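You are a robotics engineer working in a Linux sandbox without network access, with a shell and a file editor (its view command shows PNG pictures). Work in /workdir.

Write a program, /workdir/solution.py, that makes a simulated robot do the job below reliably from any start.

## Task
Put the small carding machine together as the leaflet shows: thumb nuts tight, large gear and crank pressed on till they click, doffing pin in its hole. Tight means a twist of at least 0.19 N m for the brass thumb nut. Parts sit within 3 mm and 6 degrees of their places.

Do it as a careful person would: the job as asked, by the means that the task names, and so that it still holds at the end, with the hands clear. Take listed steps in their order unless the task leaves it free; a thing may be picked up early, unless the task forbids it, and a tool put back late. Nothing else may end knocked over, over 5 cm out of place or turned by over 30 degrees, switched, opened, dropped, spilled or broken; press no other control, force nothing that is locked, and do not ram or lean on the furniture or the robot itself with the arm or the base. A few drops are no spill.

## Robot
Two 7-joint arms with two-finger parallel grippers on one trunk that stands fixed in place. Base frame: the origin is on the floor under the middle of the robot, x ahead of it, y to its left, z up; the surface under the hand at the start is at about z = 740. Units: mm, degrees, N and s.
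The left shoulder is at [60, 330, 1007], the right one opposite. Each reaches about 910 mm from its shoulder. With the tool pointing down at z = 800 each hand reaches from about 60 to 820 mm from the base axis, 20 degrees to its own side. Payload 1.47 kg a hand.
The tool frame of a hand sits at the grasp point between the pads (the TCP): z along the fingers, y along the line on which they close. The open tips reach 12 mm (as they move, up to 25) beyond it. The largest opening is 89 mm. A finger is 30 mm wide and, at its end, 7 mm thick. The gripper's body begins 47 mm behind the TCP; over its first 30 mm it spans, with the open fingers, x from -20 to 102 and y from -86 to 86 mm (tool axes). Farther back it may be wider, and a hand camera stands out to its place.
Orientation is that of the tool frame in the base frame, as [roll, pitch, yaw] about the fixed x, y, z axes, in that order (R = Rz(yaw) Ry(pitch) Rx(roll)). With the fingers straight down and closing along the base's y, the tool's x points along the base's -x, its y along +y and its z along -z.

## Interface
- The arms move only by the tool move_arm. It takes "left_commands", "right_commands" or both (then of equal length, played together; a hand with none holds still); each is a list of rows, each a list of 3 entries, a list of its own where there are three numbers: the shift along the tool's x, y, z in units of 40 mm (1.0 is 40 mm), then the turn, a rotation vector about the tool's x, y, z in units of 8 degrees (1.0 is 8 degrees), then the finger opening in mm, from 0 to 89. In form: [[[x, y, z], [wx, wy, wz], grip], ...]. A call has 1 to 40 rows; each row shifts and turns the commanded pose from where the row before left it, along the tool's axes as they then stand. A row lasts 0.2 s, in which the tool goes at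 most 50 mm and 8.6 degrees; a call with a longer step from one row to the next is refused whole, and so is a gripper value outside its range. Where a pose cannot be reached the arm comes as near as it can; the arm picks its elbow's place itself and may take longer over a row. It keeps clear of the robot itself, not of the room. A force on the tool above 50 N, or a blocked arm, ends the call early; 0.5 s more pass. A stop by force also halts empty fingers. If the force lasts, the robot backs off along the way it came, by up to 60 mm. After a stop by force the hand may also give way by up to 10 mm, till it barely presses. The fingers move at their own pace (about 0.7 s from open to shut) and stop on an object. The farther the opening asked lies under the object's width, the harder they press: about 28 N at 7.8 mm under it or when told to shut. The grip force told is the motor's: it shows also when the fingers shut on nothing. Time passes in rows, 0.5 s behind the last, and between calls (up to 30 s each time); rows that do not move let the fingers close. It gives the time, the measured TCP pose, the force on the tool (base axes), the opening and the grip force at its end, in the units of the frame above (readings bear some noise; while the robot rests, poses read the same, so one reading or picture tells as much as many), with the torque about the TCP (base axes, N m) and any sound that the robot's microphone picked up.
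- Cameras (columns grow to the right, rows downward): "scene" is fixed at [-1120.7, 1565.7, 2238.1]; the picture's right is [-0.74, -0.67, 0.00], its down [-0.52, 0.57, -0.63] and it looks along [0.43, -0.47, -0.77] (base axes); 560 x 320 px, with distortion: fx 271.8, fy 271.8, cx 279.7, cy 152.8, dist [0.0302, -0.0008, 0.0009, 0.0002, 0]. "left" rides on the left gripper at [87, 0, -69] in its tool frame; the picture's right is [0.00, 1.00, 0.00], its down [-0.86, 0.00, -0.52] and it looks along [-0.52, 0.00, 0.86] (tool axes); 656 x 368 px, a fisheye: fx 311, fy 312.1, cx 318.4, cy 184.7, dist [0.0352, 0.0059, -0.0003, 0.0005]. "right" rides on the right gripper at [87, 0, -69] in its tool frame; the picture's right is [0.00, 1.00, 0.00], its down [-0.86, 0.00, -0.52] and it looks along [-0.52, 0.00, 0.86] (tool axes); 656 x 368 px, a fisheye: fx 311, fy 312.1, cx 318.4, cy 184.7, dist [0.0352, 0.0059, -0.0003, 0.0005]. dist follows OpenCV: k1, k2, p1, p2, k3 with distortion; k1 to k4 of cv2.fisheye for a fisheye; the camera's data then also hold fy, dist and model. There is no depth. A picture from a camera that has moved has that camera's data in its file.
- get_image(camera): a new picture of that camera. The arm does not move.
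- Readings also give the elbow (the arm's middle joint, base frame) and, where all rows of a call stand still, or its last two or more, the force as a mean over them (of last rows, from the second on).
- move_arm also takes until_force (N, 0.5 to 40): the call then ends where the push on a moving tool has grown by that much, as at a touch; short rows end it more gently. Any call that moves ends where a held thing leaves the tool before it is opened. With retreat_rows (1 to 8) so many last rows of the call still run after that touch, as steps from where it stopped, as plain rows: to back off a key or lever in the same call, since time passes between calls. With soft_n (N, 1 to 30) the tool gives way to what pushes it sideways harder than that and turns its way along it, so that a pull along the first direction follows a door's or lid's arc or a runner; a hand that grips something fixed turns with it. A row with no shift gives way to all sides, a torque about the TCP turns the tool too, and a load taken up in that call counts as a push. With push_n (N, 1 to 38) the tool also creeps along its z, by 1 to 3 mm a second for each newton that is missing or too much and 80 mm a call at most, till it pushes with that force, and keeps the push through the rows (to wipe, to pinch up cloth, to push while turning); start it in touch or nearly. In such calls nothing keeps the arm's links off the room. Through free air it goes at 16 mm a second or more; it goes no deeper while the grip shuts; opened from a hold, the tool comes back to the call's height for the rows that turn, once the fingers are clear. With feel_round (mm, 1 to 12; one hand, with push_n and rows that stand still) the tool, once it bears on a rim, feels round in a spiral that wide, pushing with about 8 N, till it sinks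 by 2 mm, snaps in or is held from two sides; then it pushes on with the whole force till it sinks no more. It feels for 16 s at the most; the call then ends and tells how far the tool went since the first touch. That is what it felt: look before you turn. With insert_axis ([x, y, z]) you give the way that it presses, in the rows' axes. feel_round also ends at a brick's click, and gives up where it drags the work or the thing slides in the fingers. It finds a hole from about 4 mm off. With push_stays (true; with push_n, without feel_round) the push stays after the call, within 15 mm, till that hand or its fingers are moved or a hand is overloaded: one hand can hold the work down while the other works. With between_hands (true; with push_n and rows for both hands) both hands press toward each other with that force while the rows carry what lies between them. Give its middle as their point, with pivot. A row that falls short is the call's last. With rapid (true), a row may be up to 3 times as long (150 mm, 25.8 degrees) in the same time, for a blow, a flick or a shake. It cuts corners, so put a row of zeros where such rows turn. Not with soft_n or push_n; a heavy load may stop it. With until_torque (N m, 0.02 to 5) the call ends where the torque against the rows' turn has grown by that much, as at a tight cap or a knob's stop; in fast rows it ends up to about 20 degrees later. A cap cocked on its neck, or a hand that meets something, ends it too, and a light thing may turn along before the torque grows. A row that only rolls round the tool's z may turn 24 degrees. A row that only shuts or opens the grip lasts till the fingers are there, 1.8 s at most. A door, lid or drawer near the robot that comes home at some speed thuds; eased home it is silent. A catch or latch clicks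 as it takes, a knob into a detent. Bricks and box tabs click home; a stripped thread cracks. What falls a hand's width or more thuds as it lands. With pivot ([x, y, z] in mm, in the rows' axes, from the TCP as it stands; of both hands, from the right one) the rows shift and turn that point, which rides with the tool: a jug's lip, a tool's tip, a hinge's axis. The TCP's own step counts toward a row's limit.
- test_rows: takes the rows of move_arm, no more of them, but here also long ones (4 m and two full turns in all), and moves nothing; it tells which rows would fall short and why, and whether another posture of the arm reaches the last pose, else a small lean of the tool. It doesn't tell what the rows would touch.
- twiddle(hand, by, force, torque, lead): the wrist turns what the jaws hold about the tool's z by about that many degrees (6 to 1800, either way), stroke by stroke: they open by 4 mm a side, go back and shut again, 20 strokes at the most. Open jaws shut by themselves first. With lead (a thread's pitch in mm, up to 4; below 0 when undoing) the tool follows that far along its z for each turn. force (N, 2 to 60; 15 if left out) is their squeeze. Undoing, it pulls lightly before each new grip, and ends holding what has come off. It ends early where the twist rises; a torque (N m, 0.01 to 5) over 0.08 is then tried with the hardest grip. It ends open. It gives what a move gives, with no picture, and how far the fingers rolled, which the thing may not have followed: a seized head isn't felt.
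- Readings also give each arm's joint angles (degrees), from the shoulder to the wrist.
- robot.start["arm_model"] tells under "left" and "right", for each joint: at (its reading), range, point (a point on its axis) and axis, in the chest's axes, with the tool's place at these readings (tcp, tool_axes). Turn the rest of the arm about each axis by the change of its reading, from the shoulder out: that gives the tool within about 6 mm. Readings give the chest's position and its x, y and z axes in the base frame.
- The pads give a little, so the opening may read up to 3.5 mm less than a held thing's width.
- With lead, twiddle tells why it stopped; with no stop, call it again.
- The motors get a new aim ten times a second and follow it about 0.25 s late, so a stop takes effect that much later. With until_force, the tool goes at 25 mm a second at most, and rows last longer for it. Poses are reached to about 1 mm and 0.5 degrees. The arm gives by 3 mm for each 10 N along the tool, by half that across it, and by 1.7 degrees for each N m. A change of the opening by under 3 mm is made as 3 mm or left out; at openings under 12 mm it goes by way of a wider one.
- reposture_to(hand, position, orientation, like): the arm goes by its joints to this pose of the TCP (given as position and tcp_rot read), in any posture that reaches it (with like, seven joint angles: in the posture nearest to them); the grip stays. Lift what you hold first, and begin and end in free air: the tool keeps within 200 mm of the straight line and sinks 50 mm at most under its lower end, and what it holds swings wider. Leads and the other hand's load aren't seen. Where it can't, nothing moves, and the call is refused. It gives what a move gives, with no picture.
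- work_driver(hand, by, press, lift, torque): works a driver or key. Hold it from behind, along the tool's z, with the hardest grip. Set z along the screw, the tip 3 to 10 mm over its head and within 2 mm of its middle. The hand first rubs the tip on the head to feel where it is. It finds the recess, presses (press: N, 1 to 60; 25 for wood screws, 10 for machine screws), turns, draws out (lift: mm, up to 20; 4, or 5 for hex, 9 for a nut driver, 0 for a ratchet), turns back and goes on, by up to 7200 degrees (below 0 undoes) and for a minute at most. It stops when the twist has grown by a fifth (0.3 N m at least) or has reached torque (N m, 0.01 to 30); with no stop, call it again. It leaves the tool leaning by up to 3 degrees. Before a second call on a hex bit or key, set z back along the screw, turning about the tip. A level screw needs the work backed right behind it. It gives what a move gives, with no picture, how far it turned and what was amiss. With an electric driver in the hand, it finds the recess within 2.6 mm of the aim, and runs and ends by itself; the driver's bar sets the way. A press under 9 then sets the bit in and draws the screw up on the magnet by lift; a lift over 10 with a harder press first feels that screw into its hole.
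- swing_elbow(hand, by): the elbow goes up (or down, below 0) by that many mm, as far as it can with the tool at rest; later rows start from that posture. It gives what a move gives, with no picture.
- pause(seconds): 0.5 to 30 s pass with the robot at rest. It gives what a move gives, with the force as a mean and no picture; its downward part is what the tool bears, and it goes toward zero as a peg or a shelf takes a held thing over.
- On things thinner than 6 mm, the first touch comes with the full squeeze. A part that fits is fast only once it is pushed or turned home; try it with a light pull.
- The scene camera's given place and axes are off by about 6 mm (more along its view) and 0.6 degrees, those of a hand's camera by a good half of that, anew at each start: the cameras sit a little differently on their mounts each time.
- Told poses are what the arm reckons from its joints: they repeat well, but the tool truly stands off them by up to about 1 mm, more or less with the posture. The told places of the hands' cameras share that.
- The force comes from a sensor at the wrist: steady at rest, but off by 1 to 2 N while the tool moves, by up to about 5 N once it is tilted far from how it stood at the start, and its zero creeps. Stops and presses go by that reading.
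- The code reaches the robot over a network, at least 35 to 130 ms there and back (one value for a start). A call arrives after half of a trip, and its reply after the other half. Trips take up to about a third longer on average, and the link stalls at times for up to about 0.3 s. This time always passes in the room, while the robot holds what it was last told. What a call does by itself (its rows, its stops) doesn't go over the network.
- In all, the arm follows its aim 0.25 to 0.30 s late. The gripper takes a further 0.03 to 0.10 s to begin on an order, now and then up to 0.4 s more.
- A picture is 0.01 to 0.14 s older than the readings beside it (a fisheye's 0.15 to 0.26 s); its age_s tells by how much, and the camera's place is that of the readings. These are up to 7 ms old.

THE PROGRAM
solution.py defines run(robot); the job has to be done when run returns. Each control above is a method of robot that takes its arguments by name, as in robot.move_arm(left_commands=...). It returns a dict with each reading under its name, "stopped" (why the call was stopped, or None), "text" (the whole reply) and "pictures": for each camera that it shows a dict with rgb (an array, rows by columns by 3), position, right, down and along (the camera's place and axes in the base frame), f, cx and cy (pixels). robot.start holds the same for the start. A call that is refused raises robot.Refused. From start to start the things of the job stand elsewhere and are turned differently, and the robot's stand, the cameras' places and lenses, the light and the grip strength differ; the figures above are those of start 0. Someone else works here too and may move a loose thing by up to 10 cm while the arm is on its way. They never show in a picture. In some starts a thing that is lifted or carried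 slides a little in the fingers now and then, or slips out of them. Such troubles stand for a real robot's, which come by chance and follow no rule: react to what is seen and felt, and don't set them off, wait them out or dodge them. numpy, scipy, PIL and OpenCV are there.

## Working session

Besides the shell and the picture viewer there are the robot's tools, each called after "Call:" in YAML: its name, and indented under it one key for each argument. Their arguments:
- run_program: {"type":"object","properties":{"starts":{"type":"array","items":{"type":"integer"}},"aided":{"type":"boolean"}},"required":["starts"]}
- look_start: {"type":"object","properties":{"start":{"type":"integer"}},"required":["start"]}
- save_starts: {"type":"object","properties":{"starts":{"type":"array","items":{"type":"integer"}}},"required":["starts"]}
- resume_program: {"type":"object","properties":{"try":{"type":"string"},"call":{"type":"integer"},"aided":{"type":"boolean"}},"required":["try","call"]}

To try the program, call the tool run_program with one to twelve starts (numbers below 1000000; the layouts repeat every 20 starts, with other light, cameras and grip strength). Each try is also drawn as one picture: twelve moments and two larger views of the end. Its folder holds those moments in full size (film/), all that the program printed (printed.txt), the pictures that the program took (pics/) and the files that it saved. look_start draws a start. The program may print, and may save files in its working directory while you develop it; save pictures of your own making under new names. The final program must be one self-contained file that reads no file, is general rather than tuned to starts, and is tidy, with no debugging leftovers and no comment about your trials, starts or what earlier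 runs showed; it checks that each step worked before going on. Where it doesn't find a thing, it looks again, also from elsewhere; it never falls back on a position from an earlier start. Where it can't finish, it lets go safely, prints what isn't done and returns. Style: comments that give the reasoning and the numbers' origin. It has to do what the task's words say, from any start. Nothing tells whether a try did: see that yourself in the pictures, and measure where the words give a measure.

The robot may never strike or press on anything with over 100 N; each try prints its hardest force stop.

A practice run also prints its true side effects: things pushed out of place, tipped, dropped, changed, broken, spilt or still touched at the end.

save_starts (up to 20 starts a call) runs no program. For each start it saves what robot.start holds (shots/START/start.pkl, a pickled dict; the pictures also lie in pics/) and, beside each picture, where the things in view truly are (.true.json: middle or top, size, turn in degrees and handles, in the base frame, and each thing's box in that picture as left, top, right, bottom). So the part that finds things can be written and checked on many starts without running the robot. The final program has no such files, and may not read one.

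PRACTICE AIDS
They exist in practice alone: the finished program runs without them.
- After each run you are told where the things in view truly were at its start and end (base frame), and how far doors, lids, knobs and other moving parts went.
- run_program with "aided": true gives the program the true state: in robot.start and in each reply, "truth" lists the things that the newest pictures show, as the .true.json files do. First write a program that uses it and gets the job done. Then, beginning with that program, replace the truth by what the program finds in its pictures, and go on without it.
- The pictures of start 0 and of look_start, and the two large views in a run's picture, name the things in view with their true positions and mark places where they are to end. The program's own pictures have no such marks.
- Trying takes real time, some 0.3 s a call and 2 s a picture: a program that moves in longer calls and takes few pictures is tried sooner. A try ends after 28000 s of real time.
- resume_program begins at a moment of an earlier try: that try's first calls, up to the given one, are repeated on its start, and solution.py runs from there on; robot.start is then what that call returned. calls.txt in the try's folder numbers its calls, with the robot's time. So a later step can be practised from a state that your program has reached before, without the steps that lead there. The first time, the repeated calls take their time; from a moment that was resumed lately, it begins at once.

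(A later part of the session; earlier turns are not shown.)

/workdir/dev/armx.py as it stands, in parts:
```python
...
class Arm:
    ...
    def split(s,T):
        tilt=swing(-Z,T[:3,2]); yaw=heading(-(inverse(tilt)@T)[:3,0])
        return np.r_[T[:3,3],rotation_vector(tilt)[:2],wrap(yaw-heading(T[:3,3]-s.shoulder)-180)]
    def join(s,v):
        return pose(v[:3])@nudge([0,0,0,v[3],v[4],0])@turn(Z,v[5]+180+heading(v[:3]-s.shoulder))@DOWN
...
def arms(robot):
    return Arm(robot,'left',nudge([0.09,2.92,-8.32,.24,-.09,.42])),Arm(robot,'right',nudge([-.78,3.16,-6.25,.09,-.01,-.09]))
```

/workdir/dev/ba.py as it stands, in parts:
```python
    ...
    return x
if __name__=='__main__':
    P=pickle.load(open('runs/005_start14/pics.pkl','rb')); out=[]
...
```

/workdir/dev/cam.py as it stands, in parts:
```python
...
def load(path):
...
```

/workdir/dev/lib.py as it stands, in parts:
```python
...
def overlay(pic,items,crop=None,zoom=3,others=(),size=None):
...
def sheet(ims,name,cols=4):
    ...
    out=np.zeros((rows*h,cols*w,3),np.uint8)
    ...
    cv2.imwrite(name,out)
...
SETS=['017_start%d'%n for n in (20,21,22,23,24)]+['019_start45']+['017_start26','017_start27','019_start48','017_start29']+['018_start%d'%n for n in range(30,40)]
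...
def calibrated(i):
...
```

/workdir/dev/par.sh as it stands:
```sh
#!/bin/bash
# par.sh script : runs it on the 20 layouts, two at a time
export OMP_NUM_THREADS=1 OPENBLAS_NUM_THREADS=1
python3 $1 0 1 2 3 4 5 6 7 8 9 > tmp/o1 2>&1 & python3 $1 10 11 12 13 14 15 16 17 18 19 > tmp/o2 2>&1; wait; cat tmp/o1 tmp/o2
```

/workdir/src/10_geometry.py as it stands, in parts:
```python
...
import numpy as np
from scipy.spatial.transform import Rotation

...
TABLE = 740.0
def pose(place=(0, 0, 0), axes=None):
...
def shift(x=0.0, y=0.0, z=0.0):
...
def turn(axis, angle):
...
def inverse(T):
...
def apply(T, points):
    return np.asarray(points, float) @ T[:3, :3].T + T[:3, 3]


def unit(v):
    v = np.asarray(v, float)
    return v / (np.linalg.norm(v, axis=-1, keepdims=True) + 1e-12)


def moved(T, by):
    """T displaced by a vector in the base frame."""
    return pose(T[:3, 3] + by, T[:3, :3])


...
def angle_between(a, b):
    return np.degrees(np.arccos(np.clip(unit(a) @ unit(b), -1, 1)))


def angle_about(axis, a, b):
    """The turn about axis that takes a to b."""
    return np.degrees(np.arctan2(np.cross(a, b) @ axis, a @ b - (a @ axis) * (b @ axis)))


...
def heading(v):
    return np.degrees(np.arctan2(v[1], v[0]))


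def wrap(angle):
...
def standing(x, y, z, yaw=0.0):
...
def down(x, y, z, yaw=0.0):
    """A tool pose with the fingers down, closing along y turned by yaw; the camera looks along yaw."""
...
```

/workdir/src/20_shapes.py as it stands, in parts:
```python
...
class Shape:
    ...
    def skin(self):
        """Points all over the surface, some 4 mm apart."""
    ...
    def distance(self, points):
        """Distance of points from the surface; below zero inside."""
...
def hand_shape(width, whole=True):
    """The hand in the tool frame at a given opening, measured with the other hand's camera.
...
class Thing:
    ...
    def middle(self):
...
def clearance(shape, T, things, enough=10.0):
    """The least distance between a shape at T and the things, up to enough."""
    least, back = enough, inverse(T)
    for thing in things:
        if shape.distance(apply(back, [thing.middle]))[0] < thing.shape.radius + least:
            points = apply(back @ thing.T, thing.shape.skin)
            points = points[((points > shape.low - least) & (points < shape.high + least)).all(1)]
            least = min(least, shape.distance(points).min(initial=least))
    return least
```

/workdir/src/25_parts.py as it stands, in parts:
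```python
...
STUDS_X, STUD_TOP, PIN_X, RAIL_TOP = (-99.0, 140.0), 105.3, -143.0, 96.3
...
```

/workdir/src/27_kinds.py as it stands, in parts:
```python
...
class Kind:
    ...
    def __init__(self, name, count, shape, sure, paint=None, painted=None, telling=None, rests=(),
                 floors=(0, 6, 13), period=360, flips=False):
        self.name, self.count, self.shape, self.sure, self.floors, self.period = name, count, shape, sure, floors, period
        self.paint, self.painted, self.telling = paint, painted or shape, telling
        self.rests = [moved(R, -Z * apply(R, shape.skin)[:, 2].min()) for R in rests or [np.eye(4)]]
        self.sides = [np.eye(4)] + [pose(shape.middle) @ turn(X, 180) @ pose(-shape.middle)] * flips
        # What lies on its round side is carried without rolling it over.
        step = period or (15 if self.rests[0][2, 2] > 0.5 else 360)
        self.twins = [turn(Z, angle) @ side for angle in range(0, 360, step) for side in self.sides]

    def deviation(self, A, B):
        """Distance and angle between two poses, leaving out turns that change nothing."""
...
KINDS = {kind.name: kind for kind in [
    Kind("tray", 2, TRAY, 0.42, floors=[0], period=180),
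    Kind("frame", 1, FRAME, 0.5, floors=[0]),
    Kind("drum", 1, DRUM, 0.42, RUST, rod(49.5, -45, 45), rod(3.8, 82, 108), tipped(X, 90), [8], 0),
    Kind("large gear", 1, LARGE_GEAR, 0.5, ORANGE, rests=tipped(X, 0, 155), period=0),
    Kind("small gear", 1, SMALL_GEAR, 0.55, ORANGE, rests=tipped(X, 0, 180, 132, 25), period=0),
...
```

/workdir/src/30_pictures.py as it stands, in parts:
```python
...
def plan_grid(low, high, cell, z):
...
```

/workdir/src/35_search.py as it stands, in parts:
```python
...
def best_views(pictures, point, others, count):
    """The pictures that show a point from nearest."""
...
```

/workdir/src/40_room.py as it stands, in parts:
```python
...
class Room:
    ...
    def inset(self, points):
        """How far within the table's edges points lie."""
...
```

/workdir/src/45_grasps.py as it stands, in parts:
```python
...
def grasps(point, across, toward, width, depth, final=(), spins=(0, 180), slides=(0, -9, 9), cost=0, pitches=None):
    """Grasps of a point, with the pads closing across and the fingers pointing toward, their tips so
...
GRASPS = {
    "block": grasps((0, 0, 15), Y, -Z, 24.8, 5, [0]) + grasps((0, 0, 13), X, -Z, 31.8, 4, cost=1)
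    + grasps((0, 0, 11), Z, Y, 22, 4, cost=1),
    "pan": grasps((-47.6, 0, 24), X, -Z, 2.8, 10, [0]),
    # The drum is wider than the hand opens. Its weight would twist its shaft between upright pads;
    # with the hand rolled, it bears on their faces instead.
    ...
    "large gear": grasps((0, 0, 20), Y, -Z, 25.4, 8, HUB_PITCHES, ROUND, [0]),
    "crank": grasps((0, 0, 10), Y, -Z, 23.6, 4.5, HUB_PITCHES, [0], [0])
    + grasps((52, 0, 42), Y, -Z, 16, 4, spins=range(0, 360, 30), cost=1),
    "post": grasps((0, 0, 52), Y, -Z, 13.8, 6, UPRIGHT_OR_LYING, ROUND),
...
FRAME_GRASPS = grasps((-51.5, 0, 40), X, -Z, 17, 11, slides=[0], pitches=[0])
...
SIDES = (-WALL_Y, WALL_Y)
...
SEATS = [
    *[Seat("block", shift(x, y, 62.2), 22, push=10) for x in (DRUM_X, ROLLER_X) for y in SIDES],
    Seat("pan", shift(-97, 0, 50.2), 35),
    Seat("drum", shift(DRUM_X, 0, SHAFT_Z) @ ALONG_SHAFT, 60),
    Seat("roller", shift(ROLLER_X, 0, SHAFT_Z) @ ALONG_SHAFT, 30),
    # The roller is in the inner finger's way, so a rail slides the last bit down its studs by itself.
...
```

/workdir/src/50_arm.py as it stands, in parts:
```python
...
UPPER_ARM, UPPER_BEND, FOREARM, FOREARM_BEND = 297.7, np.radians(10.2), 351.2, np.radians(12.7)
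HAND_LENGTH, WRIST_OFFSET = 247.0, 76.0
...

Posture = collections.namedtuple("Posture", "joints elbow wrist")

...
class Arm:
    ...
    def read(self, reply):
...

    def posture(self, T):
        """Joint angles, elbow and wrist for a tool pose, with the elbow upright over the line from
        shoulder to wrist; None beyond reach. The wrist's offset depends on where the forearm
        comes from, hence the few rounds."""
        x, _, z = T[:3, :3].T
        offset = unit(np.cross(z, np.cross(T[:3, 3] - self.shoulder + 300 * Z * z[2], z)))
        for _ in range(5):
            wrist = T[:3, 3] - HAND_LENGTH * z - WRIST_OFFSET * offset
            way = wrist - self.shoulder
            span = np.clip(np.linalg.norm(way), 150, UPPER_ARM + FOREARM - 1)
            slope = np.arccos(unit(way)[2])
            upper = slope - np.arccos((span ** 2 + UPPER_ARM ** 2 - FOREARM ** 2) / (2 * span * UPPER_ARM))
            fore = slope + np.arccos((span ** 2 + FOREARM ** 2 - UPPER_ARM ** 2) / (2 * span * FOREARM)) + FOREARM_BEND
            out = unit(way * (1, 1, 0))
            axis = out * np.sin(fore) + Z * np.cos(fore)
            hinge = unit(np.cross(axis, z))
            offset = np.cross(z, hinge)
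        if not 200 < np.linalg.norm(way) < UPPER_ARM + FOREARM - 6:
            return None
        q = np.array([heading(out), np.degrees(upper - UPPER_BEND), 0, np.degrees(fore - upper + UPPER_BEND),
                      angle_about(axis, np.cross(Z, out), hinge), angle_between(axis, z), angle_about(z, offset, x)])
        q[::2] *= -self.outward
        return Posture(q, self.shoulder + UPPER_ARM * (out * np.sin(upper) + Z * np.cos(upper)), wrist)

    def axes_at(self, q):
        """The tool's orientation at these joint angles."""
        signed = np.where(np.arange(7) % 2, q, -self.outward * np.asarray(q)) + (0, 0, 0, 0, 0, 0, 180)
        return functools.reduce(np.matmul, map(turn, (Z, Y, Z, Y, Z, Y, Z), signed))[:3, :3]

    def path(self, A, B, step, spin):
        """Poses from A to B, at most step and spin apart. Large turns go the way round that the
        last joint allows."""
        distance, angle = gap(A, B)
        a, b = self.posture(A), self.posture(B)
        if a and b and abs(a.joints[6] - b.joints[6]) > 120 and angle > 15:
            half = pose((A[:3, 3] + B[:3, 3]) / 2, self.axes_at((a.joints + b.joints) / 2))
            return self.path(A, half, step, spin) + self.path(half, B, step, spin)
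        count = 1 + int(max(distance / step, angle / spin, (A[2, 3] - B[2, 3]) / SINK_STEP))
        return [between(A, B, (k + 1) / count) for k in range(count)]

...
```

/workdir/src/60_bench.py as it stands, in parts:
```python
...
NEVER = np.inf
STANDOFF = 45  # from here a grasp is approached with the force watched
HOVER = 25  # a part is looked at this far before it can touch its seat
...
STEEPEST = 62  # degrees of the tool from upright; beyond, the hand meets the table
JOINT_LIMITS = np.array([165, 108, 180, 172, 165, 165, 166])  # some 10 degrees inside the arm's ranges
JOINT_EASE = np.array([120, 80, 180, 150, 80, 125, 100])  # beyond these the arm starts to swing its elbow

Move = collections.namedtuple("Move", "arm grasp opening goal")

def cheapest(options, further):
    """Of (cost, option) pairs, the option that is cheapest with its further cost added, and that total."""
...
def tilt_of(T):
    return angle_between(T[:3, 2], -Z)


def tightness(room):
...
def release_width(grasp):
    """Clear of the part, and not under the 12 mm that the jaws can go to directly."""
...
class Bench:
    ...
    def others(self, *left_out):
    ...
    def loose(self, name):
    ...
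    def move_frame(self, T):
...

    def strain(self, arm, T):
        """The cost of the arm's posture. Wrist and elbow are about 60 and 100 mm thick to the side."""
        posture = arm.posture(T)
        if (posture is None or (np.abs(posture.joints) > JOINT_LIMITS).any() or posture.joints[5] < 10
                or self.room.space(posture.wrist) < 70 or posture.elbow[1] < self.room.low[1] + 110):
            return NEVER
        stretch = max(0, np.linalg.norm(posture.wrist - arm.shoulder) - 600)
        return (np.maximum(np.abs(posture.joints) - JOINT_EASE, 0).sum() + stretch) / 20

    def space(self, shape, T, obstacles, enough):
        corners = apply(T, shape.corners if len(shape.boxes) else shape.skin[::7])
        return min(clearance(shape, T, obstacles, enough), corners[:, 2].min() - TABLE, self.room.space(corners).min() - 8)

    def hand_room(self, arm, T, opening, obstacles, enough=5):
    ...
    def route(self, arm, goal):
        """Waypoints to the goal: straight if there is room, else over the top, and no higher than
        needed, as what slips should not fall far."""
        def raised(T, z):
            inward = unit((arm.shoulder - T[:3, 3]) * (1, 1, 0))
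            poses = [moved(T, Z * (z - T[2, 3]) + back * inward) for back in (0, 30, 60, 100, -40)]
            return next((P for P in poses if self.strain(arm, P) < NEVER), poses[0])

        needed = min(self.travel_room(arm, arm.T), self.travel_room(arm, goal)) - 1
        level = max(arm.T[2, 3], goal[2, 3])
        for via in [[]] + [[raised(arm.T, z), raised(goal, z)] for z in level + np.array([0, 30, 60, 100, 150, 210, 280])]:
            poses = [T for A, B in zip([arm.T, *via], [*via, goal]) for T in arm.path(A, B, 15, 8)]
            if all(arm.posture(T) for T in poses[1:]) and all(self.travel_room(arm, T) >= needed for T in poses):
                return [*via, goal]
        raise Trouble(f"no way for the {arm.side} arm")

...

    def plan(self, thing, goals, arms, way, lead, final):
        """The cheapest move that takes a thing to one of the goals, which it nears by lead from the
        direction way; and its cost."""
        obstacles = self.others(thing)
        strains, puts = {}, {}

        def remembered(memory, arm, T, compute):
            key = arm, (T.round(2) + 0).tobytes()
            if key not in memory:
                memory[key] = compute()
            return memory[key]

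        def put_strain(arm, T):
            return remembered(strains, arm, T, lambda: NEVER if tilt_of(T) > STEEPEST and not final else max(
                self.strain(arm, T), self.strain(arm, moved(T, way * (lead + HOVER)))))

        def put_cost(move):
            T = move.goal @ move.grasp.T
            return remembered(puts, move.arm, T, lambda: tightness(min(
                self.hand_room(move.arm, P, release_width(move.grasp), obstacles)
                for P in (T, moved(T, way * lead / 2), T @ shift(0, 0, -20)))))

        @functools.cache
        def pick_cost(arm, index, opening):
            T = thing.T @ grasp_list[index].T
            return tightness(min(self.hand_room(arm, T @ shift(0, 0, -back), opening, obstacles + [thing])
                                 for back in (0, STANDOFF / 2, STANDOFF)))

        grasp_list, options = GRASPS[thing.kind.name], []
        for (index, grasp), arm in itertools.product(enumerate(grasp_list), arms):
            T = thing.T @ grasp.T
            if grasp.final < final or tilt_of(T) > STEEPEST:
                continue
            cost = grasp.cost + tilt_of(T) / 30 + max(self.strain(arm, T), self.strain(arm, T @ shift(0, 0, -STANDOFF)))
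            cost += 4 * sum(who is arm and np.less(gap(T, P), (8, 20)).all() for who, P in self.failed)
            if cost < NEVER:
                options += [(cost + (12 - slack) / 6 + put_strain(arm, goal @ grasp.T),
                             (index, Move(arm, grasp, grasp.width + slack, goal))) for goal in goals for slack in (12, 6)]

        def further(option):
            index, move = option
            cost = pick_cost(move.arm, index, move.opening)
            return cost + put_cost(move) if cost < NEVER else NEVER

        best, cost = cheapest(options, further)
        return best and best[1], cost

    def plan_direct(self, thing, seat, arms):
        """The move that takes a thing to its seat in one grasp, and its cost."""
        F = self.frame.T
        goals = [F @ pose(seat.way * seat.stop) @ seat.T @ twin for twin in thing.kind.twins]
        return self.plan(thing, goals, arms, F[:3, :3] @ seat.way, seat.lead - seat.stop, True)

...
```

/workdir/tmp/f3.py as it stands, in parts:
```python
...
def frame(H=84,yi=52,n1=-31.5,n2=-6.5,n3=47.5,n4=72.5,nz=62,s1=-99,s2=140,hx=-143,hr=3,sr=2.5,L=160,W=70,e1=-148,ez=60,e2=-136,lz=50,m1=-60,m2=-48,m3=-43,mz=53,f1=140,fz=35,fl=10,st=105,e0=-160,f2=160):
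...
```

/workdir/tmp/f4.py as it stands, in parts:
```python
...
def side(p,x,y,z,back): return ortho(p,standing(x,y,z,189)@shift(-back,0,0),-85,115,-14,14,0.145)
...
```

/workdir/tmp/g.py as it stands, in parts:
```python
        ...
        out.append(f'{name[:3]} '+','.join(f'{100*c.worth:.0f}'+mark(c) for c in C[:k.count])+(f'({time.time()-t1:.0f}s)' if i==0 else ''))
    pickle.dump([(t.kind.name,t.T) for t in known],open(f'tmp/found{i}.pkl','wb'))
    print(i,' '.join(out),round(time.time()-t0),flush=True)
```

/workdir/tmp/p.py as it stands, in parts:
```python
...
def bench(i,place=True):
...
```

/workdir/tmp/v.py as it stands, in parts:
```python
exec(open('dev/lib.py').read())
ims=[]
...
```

```bash
cd /workdir; python3 - <<'E'
import re
def sub(f,a,b):
    s=open(f).read(); assert s.count(a)==1,(f,a,s.count(a)); open(f,'w').write(s.replace(a,b))
g='src/10_geometry.py'
sub(g,'''def moved(T, by):
    """T displaced by a vector in the base frame."""
    return pose(T[:3, 3] + by, T[:3, :3])
''','''def dot(a, b):
    return (a * b).sum(-1)


def moved(T, by):
    """T displaced by a vector in the base frame."""
    return pose(by) @ T
''')
sub(g,"np.clip(unit(a) @ unit(b), -1, 1)","np.clip(dot(unit(a), unit(b)), -1, 1)")
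sub(g,"np.arctan2(np.cross(a, b) @ axis, a @ b - (a @ axis) * (b @ axis))","np.arctan2(dot(np.cross(a, b), axis), dot(a, b) - dot(a, axis) * dot(b, axis))")
sub(g,"np.arctan2(v[1], v[0])","np.arctan2(v[..., 1], v[..., 0])")
s='src/20_shapes.py'
sub(s,'''            points = apply(back @ thing.T, thing.shape.skin)
            points = points[((points > shape.low - least) & (points < shape.high + least)).all(1)]
            least = min(least, shape.distance(points).min(initial=least))
''','''            points = apply(back @ thing.T, thing.shape.skin).T.copy()
            for bounds in np.stack([shape.low, shape.high], 1)[None], shape.bounds:
                low, high = bounds[..., :1] - max(least, 0), bounds[..., 1:] + max(least, 0)
                points = points[:, ((points > low) & (points < high)).all(1).any(0)]
            if points.size:
                least = min(least, shape.distance(points.T).min())
''')
a='src/50_arm.py'
t=open(a).read()
i=t.index('    def posture(self, T):'); j=t.index('    def axes_at')
t=t[:i]+'''    def posture(self, T):
        """The posture for a tool pose, or for an array of them, with the elbow upright over the line
        from shoulder to wrist. The wrist's offset depends on where the forearm comes from, hence
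        the few rounds."""
        x, z, tcp = T[..., :3, 0], T[..., :3, 2], T[..., :3, 3]
        offset = unit(np.cross(z, np.cross(tcp - self.shoulder + 300 * Z * z[..., 2:], z)))
        for _ in range(5):
            wrist = tcp - HAND_LENGTH * z - WRIST_OFFSET * offset
            way = wrist - self.shoulder
            reach = np.linalg.norm(way, axis=-1)
            span, slope = np.clip(reach, 150, UPPER_ARM + FOREARM - 1), np.arccos(way[..., 2] / reach)
            upper = slope - np.arccos((span ** 2 + UPPER_ARM ** 2 - FOREARM ** 2) / (2 * span * UPPER_ARM))
            fore = slope + np.arccos((span ** 2 + FOREARM ** 2 - UPPER_ARM ** 2) / (2 * span * FOREARM)) + FOREARM_BEND
            out = unit(way * (1, 1, 0))
            upper_axis, fore_axis = (out * np.sin(a)[..., None] + Z * np.cos(a)[..., None] for a in (upper, fore))
            hinge = unit(np.cross(fore_axis, z))
            offset = np.cross(z, hinge)
        q = np.stack([heading(out), np.degrees(upper - UPPER_BEND), 0 * upper, np.degrees(fore - upper + UPPER_BEND),
                      angle_about(fore_axis, np.cross(Z, out), hinge), angle_between(fore_axis, z),
                      angle_about(z, offset, x)], -1)
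        q[..., ::2] *= -self.outward
        return Posture(q, self.shoulder + UPPER_ARM * upper_axis, wrist, (reach > 200) & (reach < UPPER_ARM + FOREARM - 6))

'''+t[j:]
t=t.replace('"joints elbow wrist"','"joints elbow wrist reached"')
t=t.replace('''        a, b = self.posture(A), self.posture(B)
        if a and b and abs(a.joints[6] - b.joints[6]) > 120 and angle > 15:
            half = pose((A[:3, 3] + B[:3, 3]) / 2, self.axes_at((a.joints + b.joints) / 2))
''','''        a, b = self.posture(np.array([A, B])).joints
        if abs(a[6] - b[6]) > 120 and angle > 15:
            half = pose((A[:3, 3] + B[:3, 3]) / 2, self.axes_at((a + b) / 2))
''')
open(a,'w').write(t)

b='src/60_bench.py'
t=open(b).read()
t=t.replace("return angle_between(T[:3, 2], -Z)","return angle_between(T[..., :3, 2], -Z)")
i=t.index('    def strain(self'); j=t.index('    def space(self')
t=t[:i]+'''    def strain(self, arm, T):
        """The cost of the arm's posture at a pose, or at an array of them. Wrist and elbow are about
        60 and 100 mm thick to the side."""
        joints, elbow, wrist, reached = arm.posture(T)
        possible = (reached & (np.abs(joints) < JOINT_LIMITS).all(-1) & (joints[..., 5] > 10)
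                    & (self.room.space(wrist) > 70) & (elbow[..., 1] > self.room.low[1] + 110))
        stretch = np.maximum(np.linalg.norm(wrist - arm.shoulder, axis=-1) - 600, 0)
        across = np.maximum(-arm.outward * T[..., 1, 3] - 80, 0)  # into the other arm's half of the table
        return np.where(possible, (np.maximum(np.abs(joints) - JOINT_EASE, 0).sum(-1) + stretch + across) / 20, NEVER)

'''+t[j:]
t=t.replace('''        return min(clearance(shape, T, obstacles, enough), corners[:, 2].min() - TABLE, self.room.space(corners).min() - 8)
''','''        room = min(enough, corners[:, 2].min() - TABLE, self.room.space(corners).min() - 8)
        return room if room < -3 else clearance(shape, T, obstacles, room)
''')
t=t.replace("if all(arm.posture(T) for T in poses[1:]) and","if arm.posture(np.array(poses)).reached.all() and")
i=t.index('    def plan(self'); j=t.index('    def plan_direct')
t=t[:i]+'''    def plan(self, thing, goals, arms, way, lead, final):
        """The cheapest move that takes a thing to one of the goals, which it nears by lead from the
        direction way; and its cost."""
        obstacles = self.others(thing)
        choice = [g for g in GRASPS[thing.kind.name] if g.final >= final and tilt_of(thing.T @ g.T) < STEEPEST]
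        if not choice or not goals:
            return None, NEVER
        holds = np.array([grasp.T for grasp in choice])
        picks, puts = thing.T @ holds, np.array(goals)[:, None] @ holds
        costs = np.array([grasp.cost for grasp in choice]) + tilt_of(picks) / 30
        if not final:
            costs = costs + np.where(tilt_of(puts) < STEEPEST, tilt_of(puts) / 30, NEVER)
        costs = np.array([
            costs + self.bad_luck(arm, picks)
            + np.maximum(self.strain(arm, picks), self.strain(arm, picks @ shift(0, 0, -STANDOFF)))
            + np.maximum(self.strain(arm, puts), self.strain(arm, moved(puts, way * (lead + HOVER)))) for arm in arms])

        @functools.cache
        def room_cost(arm, opening, *poses):
            cost = 0
            for T in poses:
                T = np.frombuffer(T).reshape(4, 4)
                cost = cost if cost == NEVER else max(cost, tightness(self.hand_room(arm, T, opening, obstacles)))
            return cost

        def key(T):
            """Round things have many grasps that come to the same pose of the hand."""
            return (T.round(3) + 0).tobytes()

        @functools.cache
        def pick_cost(arm, k):
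            """The cost of the room round a grasp, and the best opening: 6 mm a side to spare, or else 3."""
            T = picks[k]
            return min((room_cost(arm, choice[k].width + spare, *(key(T @ shift(0, 0, -back)) for back in (0, 20, STANDOFF)))
                        + (12 - spare) / 6 + NEVER * 0 if clearance(hand_shape(round(choice[k].width + spare)), T, [thing], 1) > 0.5 else NEVER,
                        choice[k].width + spare) for spare in (12, 6))

        def further(option):
            a, g, k = option
            T, cost = puts[g, k], pick_cost(arms[a], k)[0]
            return cost if cost == NEVER else cost + room_cost(
                arms[a], release_width(choice[k]), *map(key, (T, moved(T, way * lead / 2), T @ shift(0, 0, -20))))

        best, cost = cheapest(zip(costs[costs < NEVER], np.argwhere(costs < NEVER)), further)
        if best is None:
            return None, NEVER
        a, g, k = best
        return Move(arms[a], choice[k], pick_cost(arms[a], k)[1], goals[g]), cost

    def bad_luck(self, arm, picks):
        """The cost of grasps that are much like ones that came to nothing."""
        return sum(4 * ((np.linalg.norm((picks - T)[:, :3, 3], axis=1) < 8) & (dot(picks[:, :3, 0], T[:3, 0]) > 0.94))
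                   for who, T in self.failed if who is arm)

'''.replace(" + NEVER * 0","")+t[j:]
open(b,'w').write(t)
E
timeout 550 bash dev/par.sh tmp/p.py
```

```text
0 bll0 bll0 bll1 bll3 pal4 drr5 ror2 ral0 ral0 nul1 nul1 nul1 nul2 smr0 lar0 crr4 pol0 pol0 brl0 pil0 9
1 bll0 bll0 bll0 bll2 pal3 drr5 ror2 ral0 ral0 nul0 nul0 nul0 NU[t19 l 7>15 410,595 5s] smr0 lar0 CR[t2 r 2>0 671,-117 1s] pol0 pol0 brl0 pil0 14
2 bll0 bll0 bll0 bll1 pal3 drr5 ror2 ral0 ral0 nul1 nul2 nul0 nul3 smr0 lar0 crr4 pol0 pol0 brl0 pil0 9
3 bll0 bll1 bll1 bll2 pal4 drr3 ror2 ral0 ral1 nul0 nul1 NU[t3 l 17>15 365,500 2s] NU[t3 l 18>15 365,500 2s] smr0 lar1 CR[t0 r 15>15 397,-439 1s] pol0 pol0 brl0 pil0 15
4 bll3 bll1 blr4 bll3 pal4 drr6 ror2 ral4 ral0 nul3 nul1 nul0 NU[t5 l 5>0 530,-195 4s] smr0 lar0 crr4 por3 pol0 brl0 pil0 12
5 bll1 bll2 bll3 bll5 pal4 drr5 ror2 ral0 ral0 nul0 nul1 nul1 NU[t42 l 18>45 335,235 2s] smr0 lar0 CR[t89 NONE 1s] pol0 pol0 brl0 pil0 9
6 bll0 bll1 bll2 BL[t0 l 0>0 440,465 1s] pal4 drr5 ror2 ral0 ral0 nul1 nul1 nul2 nur11 smr0 lar0 crr6 pol0 pol0 brl0 pil0 12
7 bll0 bll0 bll2 bll3 pal4 drr5 ror2 ral0 ral0 nul1 nul1 nul1 nul2 smr0 lar0 crr6 pol0 pol0 brl0 pil0 9
8 bll0 bll1 bll3 BL[t2 r 29>30 350,145 3s] pal4 drr4 ror2 ral2 ral0 nul1 nul1 nul3 nur16 smr0 lar1 crr8 pol0 pol0 brl0 pil0 9
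9 blr3 bll0 bll2 blr5 pal3 drr6 ror2 ral2 ral0 nul2 nul2 nul1 NU[t42 l 15>45 440,-185 8s] smr0 lar0 crr3 pol4 pol0 brl1 pil0 16
10 bll0 bll0 bll3 BL[t179 NONE 1s] pal4 drr5 ror2 ral0 rar9 nul0 nul1 nul1 NU[t48 l 8>45 660,545 2s] smr0 lar0 CR[t91 NONE 0s] pol0 pol0 brl0 pil0 9
11 bll0 bll0 bll1 bll1 pal4 drr5 ror2 ral0 RA[t24 NONE 1s] nul1 nul1 nul1 nul1 smr0 lar0 crr5 pol0 pol0 brl0 pil0 9
12 blr2 bll0 bll2 blr3 pal3 drr6 ror2 ral2 ral0 nul2 nul2 nul7 NU[t49 l 10>45 440,-180 3s] smr0 lar0 crr3 pol4 pol0 brl1 pil0 9
13 bll0 bll0 bll3 blr5 pal3 drr5 ror2 ral0 ral0 nul0 nul1 nur6 NU[t25 l 10>15 470,450 5s] smr0 lar0 crr4 pol0 pol0 brl0 pil0 11
14 bll0 bll0 bll1 bll1 pal4 drr5 ror2 ral0 ral0 nul1 nul1 nul1 nur13 smr0 lar0 crr4 pol0 pol0 brl0 pil0 11
15 bll0 bll0 bll1 bll3 pal4 drr5 ror2 ral0 ral0 nul2 nul3 nur16 nur19 smr0 lar0 crr5 pol0 pol0 brl0 pil0 13
16 bll2 bll0 bll2 BL[t1 l 1>0 520,415 1s] pal3 drr6 ror2 ral1 ral0 nul1 nul2 nul0 nur14 smr0 lar0 crr3 pol3 pol0 brl1 pil0 12
17 bll0 bll0 bll0 bll1 pal4 drr5 ror2 ral0 ral0 nul1 nul1 nul1 nur17 smr0 lar0 crr4 pol0 pol0 brl0 pil0 11
18 bll1 bll0 bll4 bll3 pal4 drr5 ror2 ral1 ral0 nul2 nul1 nul3 nul5 smr0 lar0 crr5 pol1 pol0 brl0 pil0 19
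19 bll0 bll1 bll3 BL[t0 l 30>30 325,255 1s] pal4 drr4 ror2 ral0 ral0 nul3 NU[t0 l 15>15 405,255 2s] NU[t2 l 17>15 405,255 2s] NU[t1 l 14>15 405,255 2s] smr1 lar0 crr6 pol0 pol0 brl0 pil0 12
```

```bash
cd /workdir; cat > tmp/q.py <<'E'
exec(open('tmp/p.py').read().split("if __name__")[0])
ims=[]
for i,name in ((5,'crank'),(10,'crank'),(11,'rail'),(10,'rail')):
    b=bench(i); L,R,th=calibrated(i)
    t=max(b.loose(name),key=lambda t:angle_between(t.T[2,:3],t.kind.rests[0][2,:3])%90 if name=='rail' and i==11 else -t.middle[0])
    print(i,name,t.T[:3,3],t.T[:3,:3].round(2).tolist(),'low',apply(t.T,t.shape.skin)[:,2].min())
    P=best_views(L+R,t.middle,(),2)
    ims+=[overlay(p,[(t.shape,t.T)],size=320) for p in P]
    rows=[]
    for g in GRASPS[name]:
        T=t.T@g.T
        if tilt_of(T)<62:
            h=hand_shape(round(g.width+6)); rows.append((round(b.hand_room(b.arms[1],T,g.width+6,b.others(t)),1),round(clearance(h,T,[t],3),1),round(tilt_of(T)),g.width,g.final,apply(inverse(t.T),apply(T,[0,0,24])).round().tolist(),[float(b.strain(a,T).round(1)) for a in b.arms]))
    for r in sorted(rows,reverse=True)[:7]: print('  ',r)
sheet(ims,'tmp/a.png',4)
E
python3 tmp/q.py
```

```text
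5 crank [ 411.76 -343.46  757.32] [[-0.98, -0.05, -0.19], [-0.19, -0.02, 0.98], [-0.05, 1.0, 0.01]] low 745.5424945253887
   (np.float64(-1.8), 3, 50, 16, False, [50.0, 4.0, 34.0], [11.6, 1.3])
   (np.float64(-1.8), 3, 39, 16, False, [51.0, 2.0, 33.0], [12.6, 0.0])
   (np.float64(-1.8), 3, 39, 16, False, [51.0, 2.0, 33.0], [11.4, 0.7])
   (np.float64(-1.8), 3, 31, 16, False, [52.0, -0.0, 51.0], [inf, 0.4])
   (np.float64(-1.8), 3, 31, 16, False, [52.0, -0.0, 51.0], [inf, 0.0])
   (np.float64(-1.8), 3, 30, 16, False, [53.0, -3.0, 41.0], [13.8, 0.0])
   (np.float64(-1.8), 3, 30, 16, False, [53.0, -3.0, 41.0], [11.7, 0.0])
10 crank [ 342.08 -399.01  757.71] [[-0.11, 0.01, 0.99], [0.99, 0.07, 0.11], [-0.07, 1.0, -0.01]] low 745.5061031437126
   (np.float64(2.6), 3, 4, 16, False, [52.0, -3.0, 33.0], [inf, inf])
   (np.float64(2.6), 3, 4, 16, False, [52.0, -3.0, 33.0], [inf, 0.6])
   (np.float64(1.6), 3, 16, 16, False, [52.0, -1.0, 33.0], [inf, inf])
   (np.float64(1.6), 3, 16, 16, False, [52.0, -1.0, 33.0], [inf, 0.0])
   (np.float64(1.5), 3, 4, 16, False, [52.0, -3.0, 42.0], [inf, inf])
   (np.float64(1.5), 3, 4, 16, False, [52.0, -3.0, 42.0], [inf, 0.5])
   (np.float64(1.2), 3, 29, 16, False, [52.0, 2.0, 51.0], [14.4, inf])
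11 rail [502.34 495.8  752.38] [[-0.99, -0.15, -0.01], [0.13, -0.91, 0.4], [-0.06, 0.4, 0.92]] low 740.4399377168855
   (5, 3, 34, 17.6, False, [-26.0, 0.0, 7.0], [2.1, inf])
   (5, 3, 34, 17.6, False, [-26.0, 0.0, 7.0], [0.0, inf])
   (5, 3, 26, 17.6, False, [-26.0, 0.0, 7.0], [1.8, inf])
   (5, 3, 26, 17.6, False, [-26.0, 0.0, 7.0], [0.0, inf])
   (np.float64(5.0), 3, 24, 17.6, False, [-90.0, 0.0, 5.0], [1.6, inf])
   (np.float64(5.0), 3, 24, 17.6, False, [-90.0, 0.0, 5.0], [0.0, inf])
   (5, 3, 24, 17.6, False, [-118.0, 0.0, 5.0], [1.7, inf])
10 rail [279.14 266.98 739.13] [[-0.01, -1.0, 0.06], [1.0, -0.01, 0.0], [-0.0, 0.06, 1.0]] low 738.3691005416183
   (np.float64(4.2), 3, 3, 17.6, True, [-27.0, 0.0, 7.0], [inf, 10.7])
   (np.float64(4.2), 3, 3, 17.6, True, [-27.0, 0.0, 7.0], [inf, 8.0])
   (np.float64(4.1), 3, 3, 17.6, True, [27.0, 0.0, 7.0], [inf, 13.6])
   (np.float64(4.1), 3, 3, 17.6, True, [27.0, 0.0, 7.0], [inf, 10.7])
   (np.float64(2.4), 3, 3, 17.6, False, [-118.0, -0.0, 5.0], [1.9, 3.5])
   (np.float64(2.4), 3, 3, 17.6, False, [-118.0, -0.0, 5.0], [0.7, 6.0])
   (np.float64(2.3), 3, 3, 17.6, False, [-90.0, 0.0, 5.0], [1.9, 4.9])
```

View /workdir/tmp/a.png

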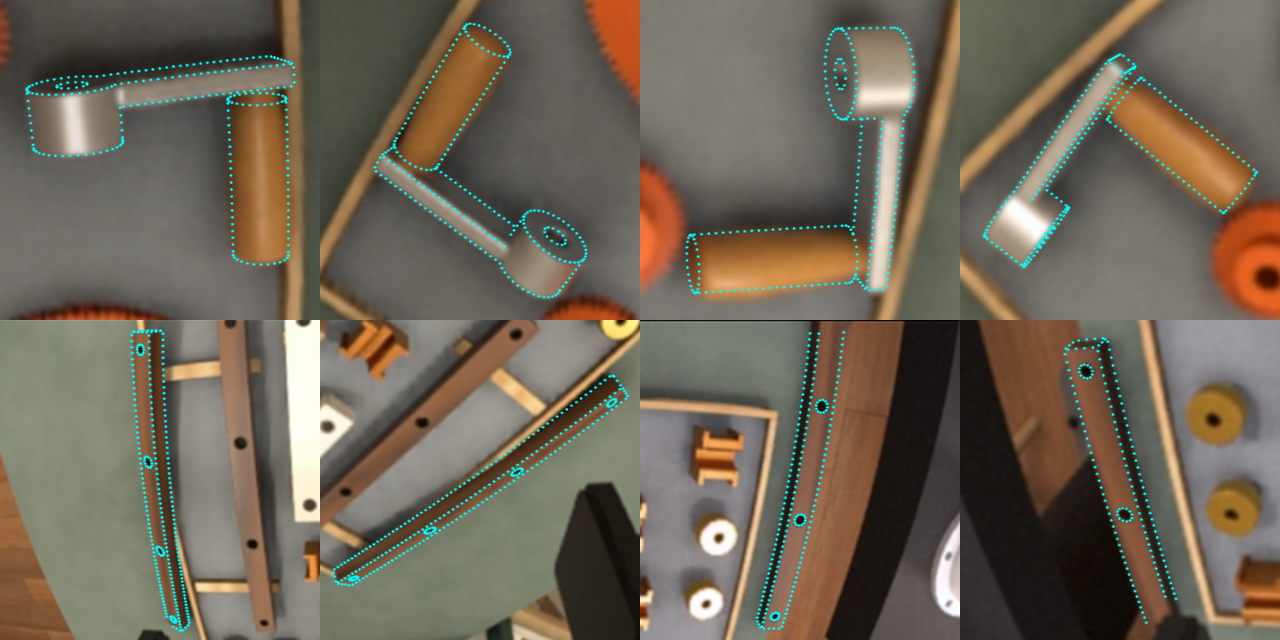

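```bash
cd /workdir; python3 - <<'E'
def sub(f,a,b):
    s=open(f).read(); assert s.count(a)==1,(f,a,s.count(a)); open(f,'w').write(s.replace(a,b))
g='src/10_geometry.py'
sub(g,"from scipy.spatial.transform","from scipy import ndimage\nfrom scipy.spatial.transform")
sub(g,"    return np.asarray(points, float) @ T[:3, :3].T + T[:3, 3]\n",'''    return np.asarray(points, float) @ T[:3, :3].T + T[:3, 3]


def apply_each(poses, points):
    return points @ poses[:, :3, :3].transpose(0, 2, 1) + poses[:, None, :3, 3]
''')
sub('src/50_arm.py',"(reach > 200)","(reach > 165)")
sub('src/45_grasps.py','HUB_PITCHES, [0], [0])\n','HUB_PITCHES, (0, -30, 30), [0])\n    + grasps((0, 0, 7.9), Z, Y, 15.8, 2, pitches=[0, 180], cost=1)\n')
b='src/60_bench.py'
t=open(b).read()
t=t.replace("[165, 108, 180, 172, 165, 165, 166])  # some 10 degrees","[165, 108, 180, 176, 165, 165, 166])  # 5 to 10 degrees")
i=t.index('        @functools.cache\n        def room_cost'); j=t.index('        best, cost = cheapest(zip')
t=t[:i]+'''        known = {}

        def room_cost(arm, opening, poses):
            """Round things have many grasps that come to the same poses of the hand, so these are remembered."""
            key = arm, opening, (np.round(poses, 2) + 0).tobytes()
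            if key not in known:
                costs = (tightness(self.hand_room(arm, T, opening, obstacles)) for T in poses)
                known[key] = NEVER if (first := next(costs)) == NEVER else max(first, *costs)
            return known[key]

        @functools.cache
        def pick_cost(arm, k):
            """The cost of the room round a grasp, and the best opening: 6 mm a side to spare, or else 3."""
            options = [(NEVER, 0)]
            for opening, cost in (choice[k].width + 12, 0), (choice[k].width + 6, 1):
                if clearance(hand_shape(round(opening)), picks[k], [thing], 1) > 0.5:
                    poses = [picks[k] @ shift(0, 0, -back) for back in (0, 20, STANDOFF)]
                    options.append((cost + room_cost(arm, opening, poses), opening))
            return min(options)

        def further(option):
            a, g, k = option
            T, cost = puts[g, k], pick_cost(arms[a], k)[0]
            return cost if cost == NEVER else cost + room_cost(
                arms[a], release_width(choice[k]), [T, moved(T, way * lead / 2), T @ shift(0, 0, -20)])

'''+t[j:]
i=t.index('    def plan_direct')
t=t[:i]+'''    def plan_direct(self, thing, seat):
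        """The move that takes a thing to its seat in one grasp, and its cost."""
        F = self.frame.T
        goals = [F @ pose(seat.way * seat.stop) @ seat.T @ twin for twin in thing.kind.twins]
        return self.plan(thing, goals, F[:3, :3] @ seat.way, seat.lead - seat.stop, True)

    def plan_next(self, thing, seat, stages=2):
        """The next move that gets a thing nearer to its seat, and the cost of all the way there. Where it
        can't well be taken straight there, it is laid on a free place first: the usual way up if that can
        be done, else any way from which it can."""
        best, least = self.plan_direct(thing, seat)
        for number, rest in enumerate(thing.kind.flat_rests[:None if stages > 1 else stages]):
            if least < (REGRASP_COST + 3 if number == 0 else NEVER):
                break
            goals = self.free_places(thing, rest)
            for _ in range(6):
                move, cost = self.plan(thing, goals, Z, 10, False)
                if move is None or cost + REGRASP_COST >= least:
                    break
                origin, thing.T = thing.T, move.goal
                cost += REGRASP_COST + self.plan_next(thing, seat, min(number, 1))[1]
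                thing.T = origin
                if cost < least:
                    best, least = move, cost
                goals = [T for T in goals if thing.kind.deviation(T, move.goal)[0] > 10]
        return best, least

    def distances(self, above, obstacles):
        """A function that tells how far points lie, in plan, from whatever stands higher than above."""
        cell, low = 2.5, self.room.low - 300
        free = np.ones(np.int32((self.room.high + 300 - low) / cell), np.uint8)

        def cells(points):
            index = np.clip(np.int32((points[..., :2] - low) / cell), 0, np.array(free.shape) - 1)
            return index[..., 0], index[..., 1]

        for thing in obstacles:
            points = apply(thing.T, thing.shape.skin)
            free[cells(points[points[:, 2] > TABLE + above])] = 0
        away = cv2.distanceTransform(free, cv2.DIST_L2, 5) * cell
        return lambda points: away[cells(points)]

    def free_places(self, thing, rest):
        """Poses of a thing on free spots of the table with room for a hand: the nearest to it, and
        the nearest to the frame."""
        away = self.distances(0, self.others(thing))
        grid = plan_grid(self.room.low, (740, self.room.high[1]), 20, TABLE).reshape(-1, 3)
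        grid = grid[(away(grid) > 36) & (self.room.inset(grid) > 55) & (self.room.space(grid) > 110)]
        centred = moved(rest, -apply(rest, thing.shape.middle) * (1, 1, 0))
        turned = np.array([turn(Z, yaw) @ centred for yaw in range(0, 360, 30)])
        points = apply_each(turned, thing.shape.skin[::1 + len(thing.shape.skin) // 60]) + grid[:, None, None]
        fits = ((away(points) > 18) & (self.room.inset(points) > 25) & (self.room.space(points) > 25)).all(-1)
        spots = []
        for centre in thing.middle, self.frame.middle:
            wanted = len(spots) + 4
            for k in np.argsort(np.linalg.norm(grid - centre, axis=1)):
                if len(spots) < wanted and fits[k].any() and all(np.linalg.norm(grid[k] - grid[j]) > 70 for j in spots):
                    spots.append(k)
        return [moved(T, grid[k]) for k in spots for T in turned[fits[k]]]

    def frame_place(self):
        """Where the frame is best built on: gear side toward the right arm, all studs in easy reach of
        the left one, and room on both sides for the hands."""
        left, right = self.arms
        places = np.array([self.frame.T] + [standing(self.room.low[0] + x, y, TABLE, yaw) for x in range(170, 300, 10)
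                                            for y in range(-120, 150, 10) for yaw in range(-5, 21, 5)])
        low, tall = (self.distances(above, self.others(self.frame)) for above in (0, 25))
        outline = apply_each(places, FOOTPRINT)
        room = np.minimum.reduce([low(outline), self.room.inset(outline) + 10, self.room.space(outline) - 25]).min(1)
        beside = apply_each(places, np.array([(x, y, 0) for x in range(-80, 121, 20) for y in (-150, -110, 95)]))
        costs = np.where(room > 12, np.maximum(35 - room, 0) / 10, NEVER) + np.maximum(35 - tall(beside).min(1), 0) / 10
        costs += np.linalg.norm((places - self.frame.T)[:, :3, 3], axis=1) / 200 + (np.arange(len(places)) > 0)
        for x, y in itertools.product(STUDS_X, SIDES):
            costs += np.minimum(self.strain(left, places @ down(x, y, 160, 150)), 4)
        for seat in SEATS:
            if seat.way[1]:
                costs += np.minimum(self.strain(right, places @ seat.T @ GRASPS[seat.name][0].T), 20) / 2
        return places[np.argmin(costs)]

    def frame_paths(self, goal):
        """Ways for the frame to its goal, turning either way round, each with its cost. The turn goes on
        evenly, and dynamic programming finds the shifts that keep it clearest of things. Its raised
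        end passes over the trays' rims."""
        cell, half = 10, 32
        low, tall = (self.distances(above, self.others(self.frame)) for above in (0, 13))
        start, yaw = self.frame.T[:3, 3], heading(self.frame.T[:3, 0])
        grid = plan_grid(start - cell * half, start + cell * (half + 0.5), cell, TABLE)
        stride = 0.05 * np.hypot(*np.mgrid[-1:2, -1:2])
        raised = FOOTPRINT[:, 0] < -40

        @functools.cache
        def crowding(yaw):
            points = grid[:, :, None] + apply(turn(Z, yaw), FOOTPRINT)
            room = np.minimum(np.where(raised, tall(points), low(points)), self.room.space(points) - 10)
            room = np.minimum(room, self.room.inset(points) + 60 * raised).min(-1)
            return (np.maximum(25 - room, 0) / 10) ** 2 + 10 * np.maximum(5 - room, 0)

        short = wrap(heading(goal[:3, 0]) - yaw)
        for angle in [short] + [short - 360 * np.sign(short)] * int(abs(short) > 60):
            yaws = yaw + np.r_[np.zeros(12), np.linspace(0, angle, int(abs(angle) / 4) + 2), np.full(25, angle)]
            totals = [np.full(grid.shape[:2], 1e6)]
            totals[0][half, half] = 0
            for value in yaws[1:]:
                totals.append(ndimage.grey_erosion(totals[-1], structure=-stride) + crowding(value))
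            cells = [np.clip(np.int32(np.round((goal[:2, 3] - start[:2]) / cell)) + half, 0, 2 * half)]
            for total in totals[-2::-1]:
                i, j = cells[-1]
                around = np.pad(total, 1, constant_values=1e6)[i:i + 3, j:j + 3] + stride
                cells.append(cells[-1] + np.unravel_index(np.argmin(around), (3, 3)) - 1)
            states = np.array([(*grid[tuple(c)], value) for c, value in zip(cells[::-1], yaws)])
            states = states[np.r_[True, np.diff(states, axis=0).any(1)]]
            states[1:-1] = (states[:-2] + states[1:-1] + states[2:]) / 3
            yield [standing(*state) for state in states], totals[-1][tuple(cells[0])]
'''
t=t.replace("def plan(self, thing, goals, arms, way, lead, final):","def plan(self, thing, goals, way, lead, final):")
t=t.replace("        obstacles = self.others(thing)\n        choice","        arms, obstacles = self.arms, self.others(thing)\n        choice")
t=t.replace("pick_cost(arms[a], k)[1], goals[g]), cost","pick_cost(arms[a], k)[1], goals[g], final), cost")
t=t.replace('''Move = collections.namedtuple("Move", "arm grasp opening goal")''','''REGRASP_COST = 5
FOOTPRINT = np.array([(x, y, 0) for x in np.linspace(-160, 160, 33) for y in np.linspace(-70, 70, 15)
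                      if abs(x) == 160 or abs(y) == 70])  # the frame's outline

# final: whether the goal is the thing's seat
Move = collections.namedtuple("Move", "arm grasp opening goal final")''')
open(b,'w').write(t)
sub('src/27_kinds.py',"        self.sides = [","        self.flat_rests = [R for R in self.rests if np.abs(R[2, :3]).max() > 0.99]\n        self.sides = [")
E
cat > tmp/p.py <<'E'
exec(open('dev/lib.py').read())
import time,types
def bench(i,place=True):
    L,R,th=calibrated(i); n=5 if SETS[i]>'018' else 4
    st=pickle.load(open(f'shots/{i}/start.pkl','rb')); rb=types.SimpleNamespace(start=st)
    arms=[Arm(rb,'left'),Arm(rb,'right')]
    for a in arms: a.T=down(270,390*a.outward,1120,180)
    b=Bench(arms); b.things=[Thing(KINDS[k].shape,T,KINDS[k]) for k,T in pickle.load(open(f'tmp/found{i}.pkl','rb'))]; b.frame=b.things[0]
    b.room=Room(L[:n]+R[:n],b.things[:3])
    if place: b.frame.T=b.frame_place()
    return b
if __name__=='__main__' and len(sys.argv)>1:
  for i in map(int,sys.argv[1:]):
    b=bench(i,False); out=[]; t0=time.time()
    G=b.frame_place(); out.append(f'{b.frame.T[:2,3].round()} {heading(b.frame.T[:3,0]):.0f}>{G[:2,3].round()} {heading(G[:3,0]):.0f}')
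    low,tall=(b.distances(a,b.others(b.frame)) for a in (0,13))
    for path,c in b.frame_paths(G):
        P=np.array(path); pts=apply_each(P,FOOTPRINT); room=np.where(FOOTPRINT[:,0]<-40,tall(pts),low(pts)).min()
        out.append(f'(n{len(path)} c{c:.0f} r{room:.0f} s'+','.join(f'{b.strain(a,P@g.T).max():.0f}' for a in b.arms for g in FRAME_GRASPS)+')')
    b.frame.T=G
    for seat in SEATS:
        plans=[(b.plan_direct(t,seat),t) for t in b.loose(seat.name)]
        (m,c),t=min(plans,key=lambda p:p[0][1])
        for k in range(3):
            t1=time.time(); m,c=b.plan_next(t,seat)
            if m and m.final: out.append(f'{seat.name[:2]}{m.arm.side[0]}{c:.0f}' if c>4.5 or k or (m.arm.side=='right')!=(seat.name[:2] in 'drrosmlacr') else '.'); break
            out.append(f'{seat.name[:2].upper()}[t{angle_between(t.T[2,:3],t.kind.rests[0][2,:3]):.0f}'+(f' {m.arm.side[0]}{c:.0f} {tilt_of(t.T@m.grasp.T):.0f}>{tilt_of(m.goal@m.grasp.T):.0f} {m.goal[0,3]:.0f},{m.goal[1,3]:.0f}' if m else ' NONE')+f' {time.time()-t1:.0f}s]')
            if not m: break
            t.T=m.goal
        t.seat=seat.T; b.move_frame(b.frame.T)
    print(i,' '.join(out).replace('. ','.'),round(time.time()-t0),flush=True)
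E
timeout 570 bash dev/par.sh tmp/p.py
```

```text
0 [532.-68.] -17>[485. 20.] 20 (n20 c1 r26 s3,0,0,2) .....drl23 .............. 14
1 [515.101.] 49>[530.140.] 15 (n16 c0 r18 sinf,0,2,3) ............NU[t19 l9 7>15 410,595 20s] nul0 ..CR[t2 r8 2>0 386,-85 2s] crr2 .... 33
2 [554.  5.] -35>[530. 70.] 15 (n20 c0 r37 s2,0,0,3) .....drr6 .............. 13
3 [435.  2.] -162>[445. 20.] 20 (n46 c4 r15 sinf,2,inf,1) (n47 c33 r4 s3,inf,1,inf) .....drr7 .........crr5 .... 10
4 [ 535.-183.] 7>[530.-70.] 15 (n15 c1 r39 s8,6,0,0) ..blr4 .pal6 DR[t0 r27 50>50 703,-248 1s] drl19 .ral5 .nur3 ..NU[t5 l12 5>0 390,5 14s] nur3 ...por3 ... 28
5 [529. 85.] -89>[505. 80.] 20 (n30 c0 r27 s2,3,3,inf) (n65 c0 r27 sinf,inf,inf,5) ...bll5 .drr7 ......NU[t42 l20 18>45 555,-45 7s] nul0 ..CR[t89 r28 3>0 670,-417 11s] CR[t90 r18 45>45 599,-45 2s] crr2 .... 32
6 [495.-64.] -179>[480.  0.] 15 (n44 c0 r23 sinf,2,inf,1) (n50 c1 r23 s2,inf,1,inf) ...BL[t0 l8 0>0 360,105 2s] bll0 .drr6 ......nur11 ....... 23
7 [482. 29.] -27>[500. 50.] 20 (n15 c0 r50 s2,0,0,3) .....drr7 .............. 13
8 [464. 38.] -88>[480. 40.] 20 (n31 c0 r30 s3,2,0,inf) (n66 c0 r30 sinf,inf,inf,2) ...BL[t2 l9 2>0 470,205 5s] bll0 .drr7 ......nur16 ....... 24
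9 [ 605.-134.] -24>[570.-40.] 10 (n19 c1 r32 s4,2,0,2) blr3 ..blr5 .DR[t1 r25 50>50 733,-218 2s] drl17 ......NU[t42 l26 28>15 560,-225 21s] nur4 ....... 36
10 [506. -8.] -170>[500. 50.] 20 (n50 c0 r33 sinf,2,inf,1) (n53 c0 r25 s2,inf,1,inf) ...BL[t179 NONE 16s] .drr7 ......NU[t48 l13 8>45 560,-75 4s] nul0 ..CR[t91 r30 4>0 505,-143 12s] CR[t90 r17 60>30 564,-155 2s] crr2 .... 47
11 [482. 40.] -45>[500. 50.] 20 (n20 c0 r22 s2,0,0,inf) (n82 c1 r22 sinf,inf,inf,inf) .....drr7 ..RA[t24 NONE 1s] ........... 15
12 [575.-98.] 18>[570.-50.] 10 (n9 c0 r35 s4,2,0,1) blr2 ..blr3 .DR[t0 r29 40>40 713,-173 1s] drl18 .....nul6 NU[t49 l19 10>45 440,40 10s] nur4 ....... 23
13 [542. 14.] 1>[510. 10.] 5 (n5 c0 r38 s2,0,0,1) ...blr5 .drr5 .....nul5 NU[t25 l11 10>15 550,430 20s] nul2 ....... 29
14 [494.-58.] -19>[485. 20.] 20 (n19 c0 r37 s3,0,0,2) ....pal5 DR[t0 r17 40>40 710,-145 1s] drl9 ......NU[t22 l11 8>30 415,495 4s] nul0 ....... 19
15 [477.-12.] -178>[505. 60.] 20 (n44 c0 r23 sinf,1,inf,1) (n51 c1 r23 s2,inf,1,inf) .....drr7 .....nur16 NU[t34 l16 12>45 415,545 7s] nul0 ....... 27
16 [ 590.-104.] -120>[570.-30.] 10 (n39 c0 r27 s2,inf,0,inf) (n64 c0 r28 sinf,inf,inf,1) blr2 ..BL[t1 l8 1>0 520,395 2s] bll0 .drr7 ......nur15 ....... 41
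17 [512. 83.] 10>[505. 80.] 20 (n5 c0 r82 s2,0,0,1) .....drr7 ......NU[t22 l11 8>30 555,-45 10s] nul0 ....... 21
18 [ 505.-117.] 140>[470.-30.] 5 (n41 c1 r28 sinf,4,inf,1) (n65 c1 r28 s4,inf,3,inf) .....drr5 .............. 27
19 [460.131.] -161>[465. 90.] 20 (n50 c0 r38 sinf,2,inf,3) (n49 c0 r29 s2,inf,4,inf) .....drr6 ......NU[t1 l8 14>15 445,255 10s] nul0 ....... 24
```

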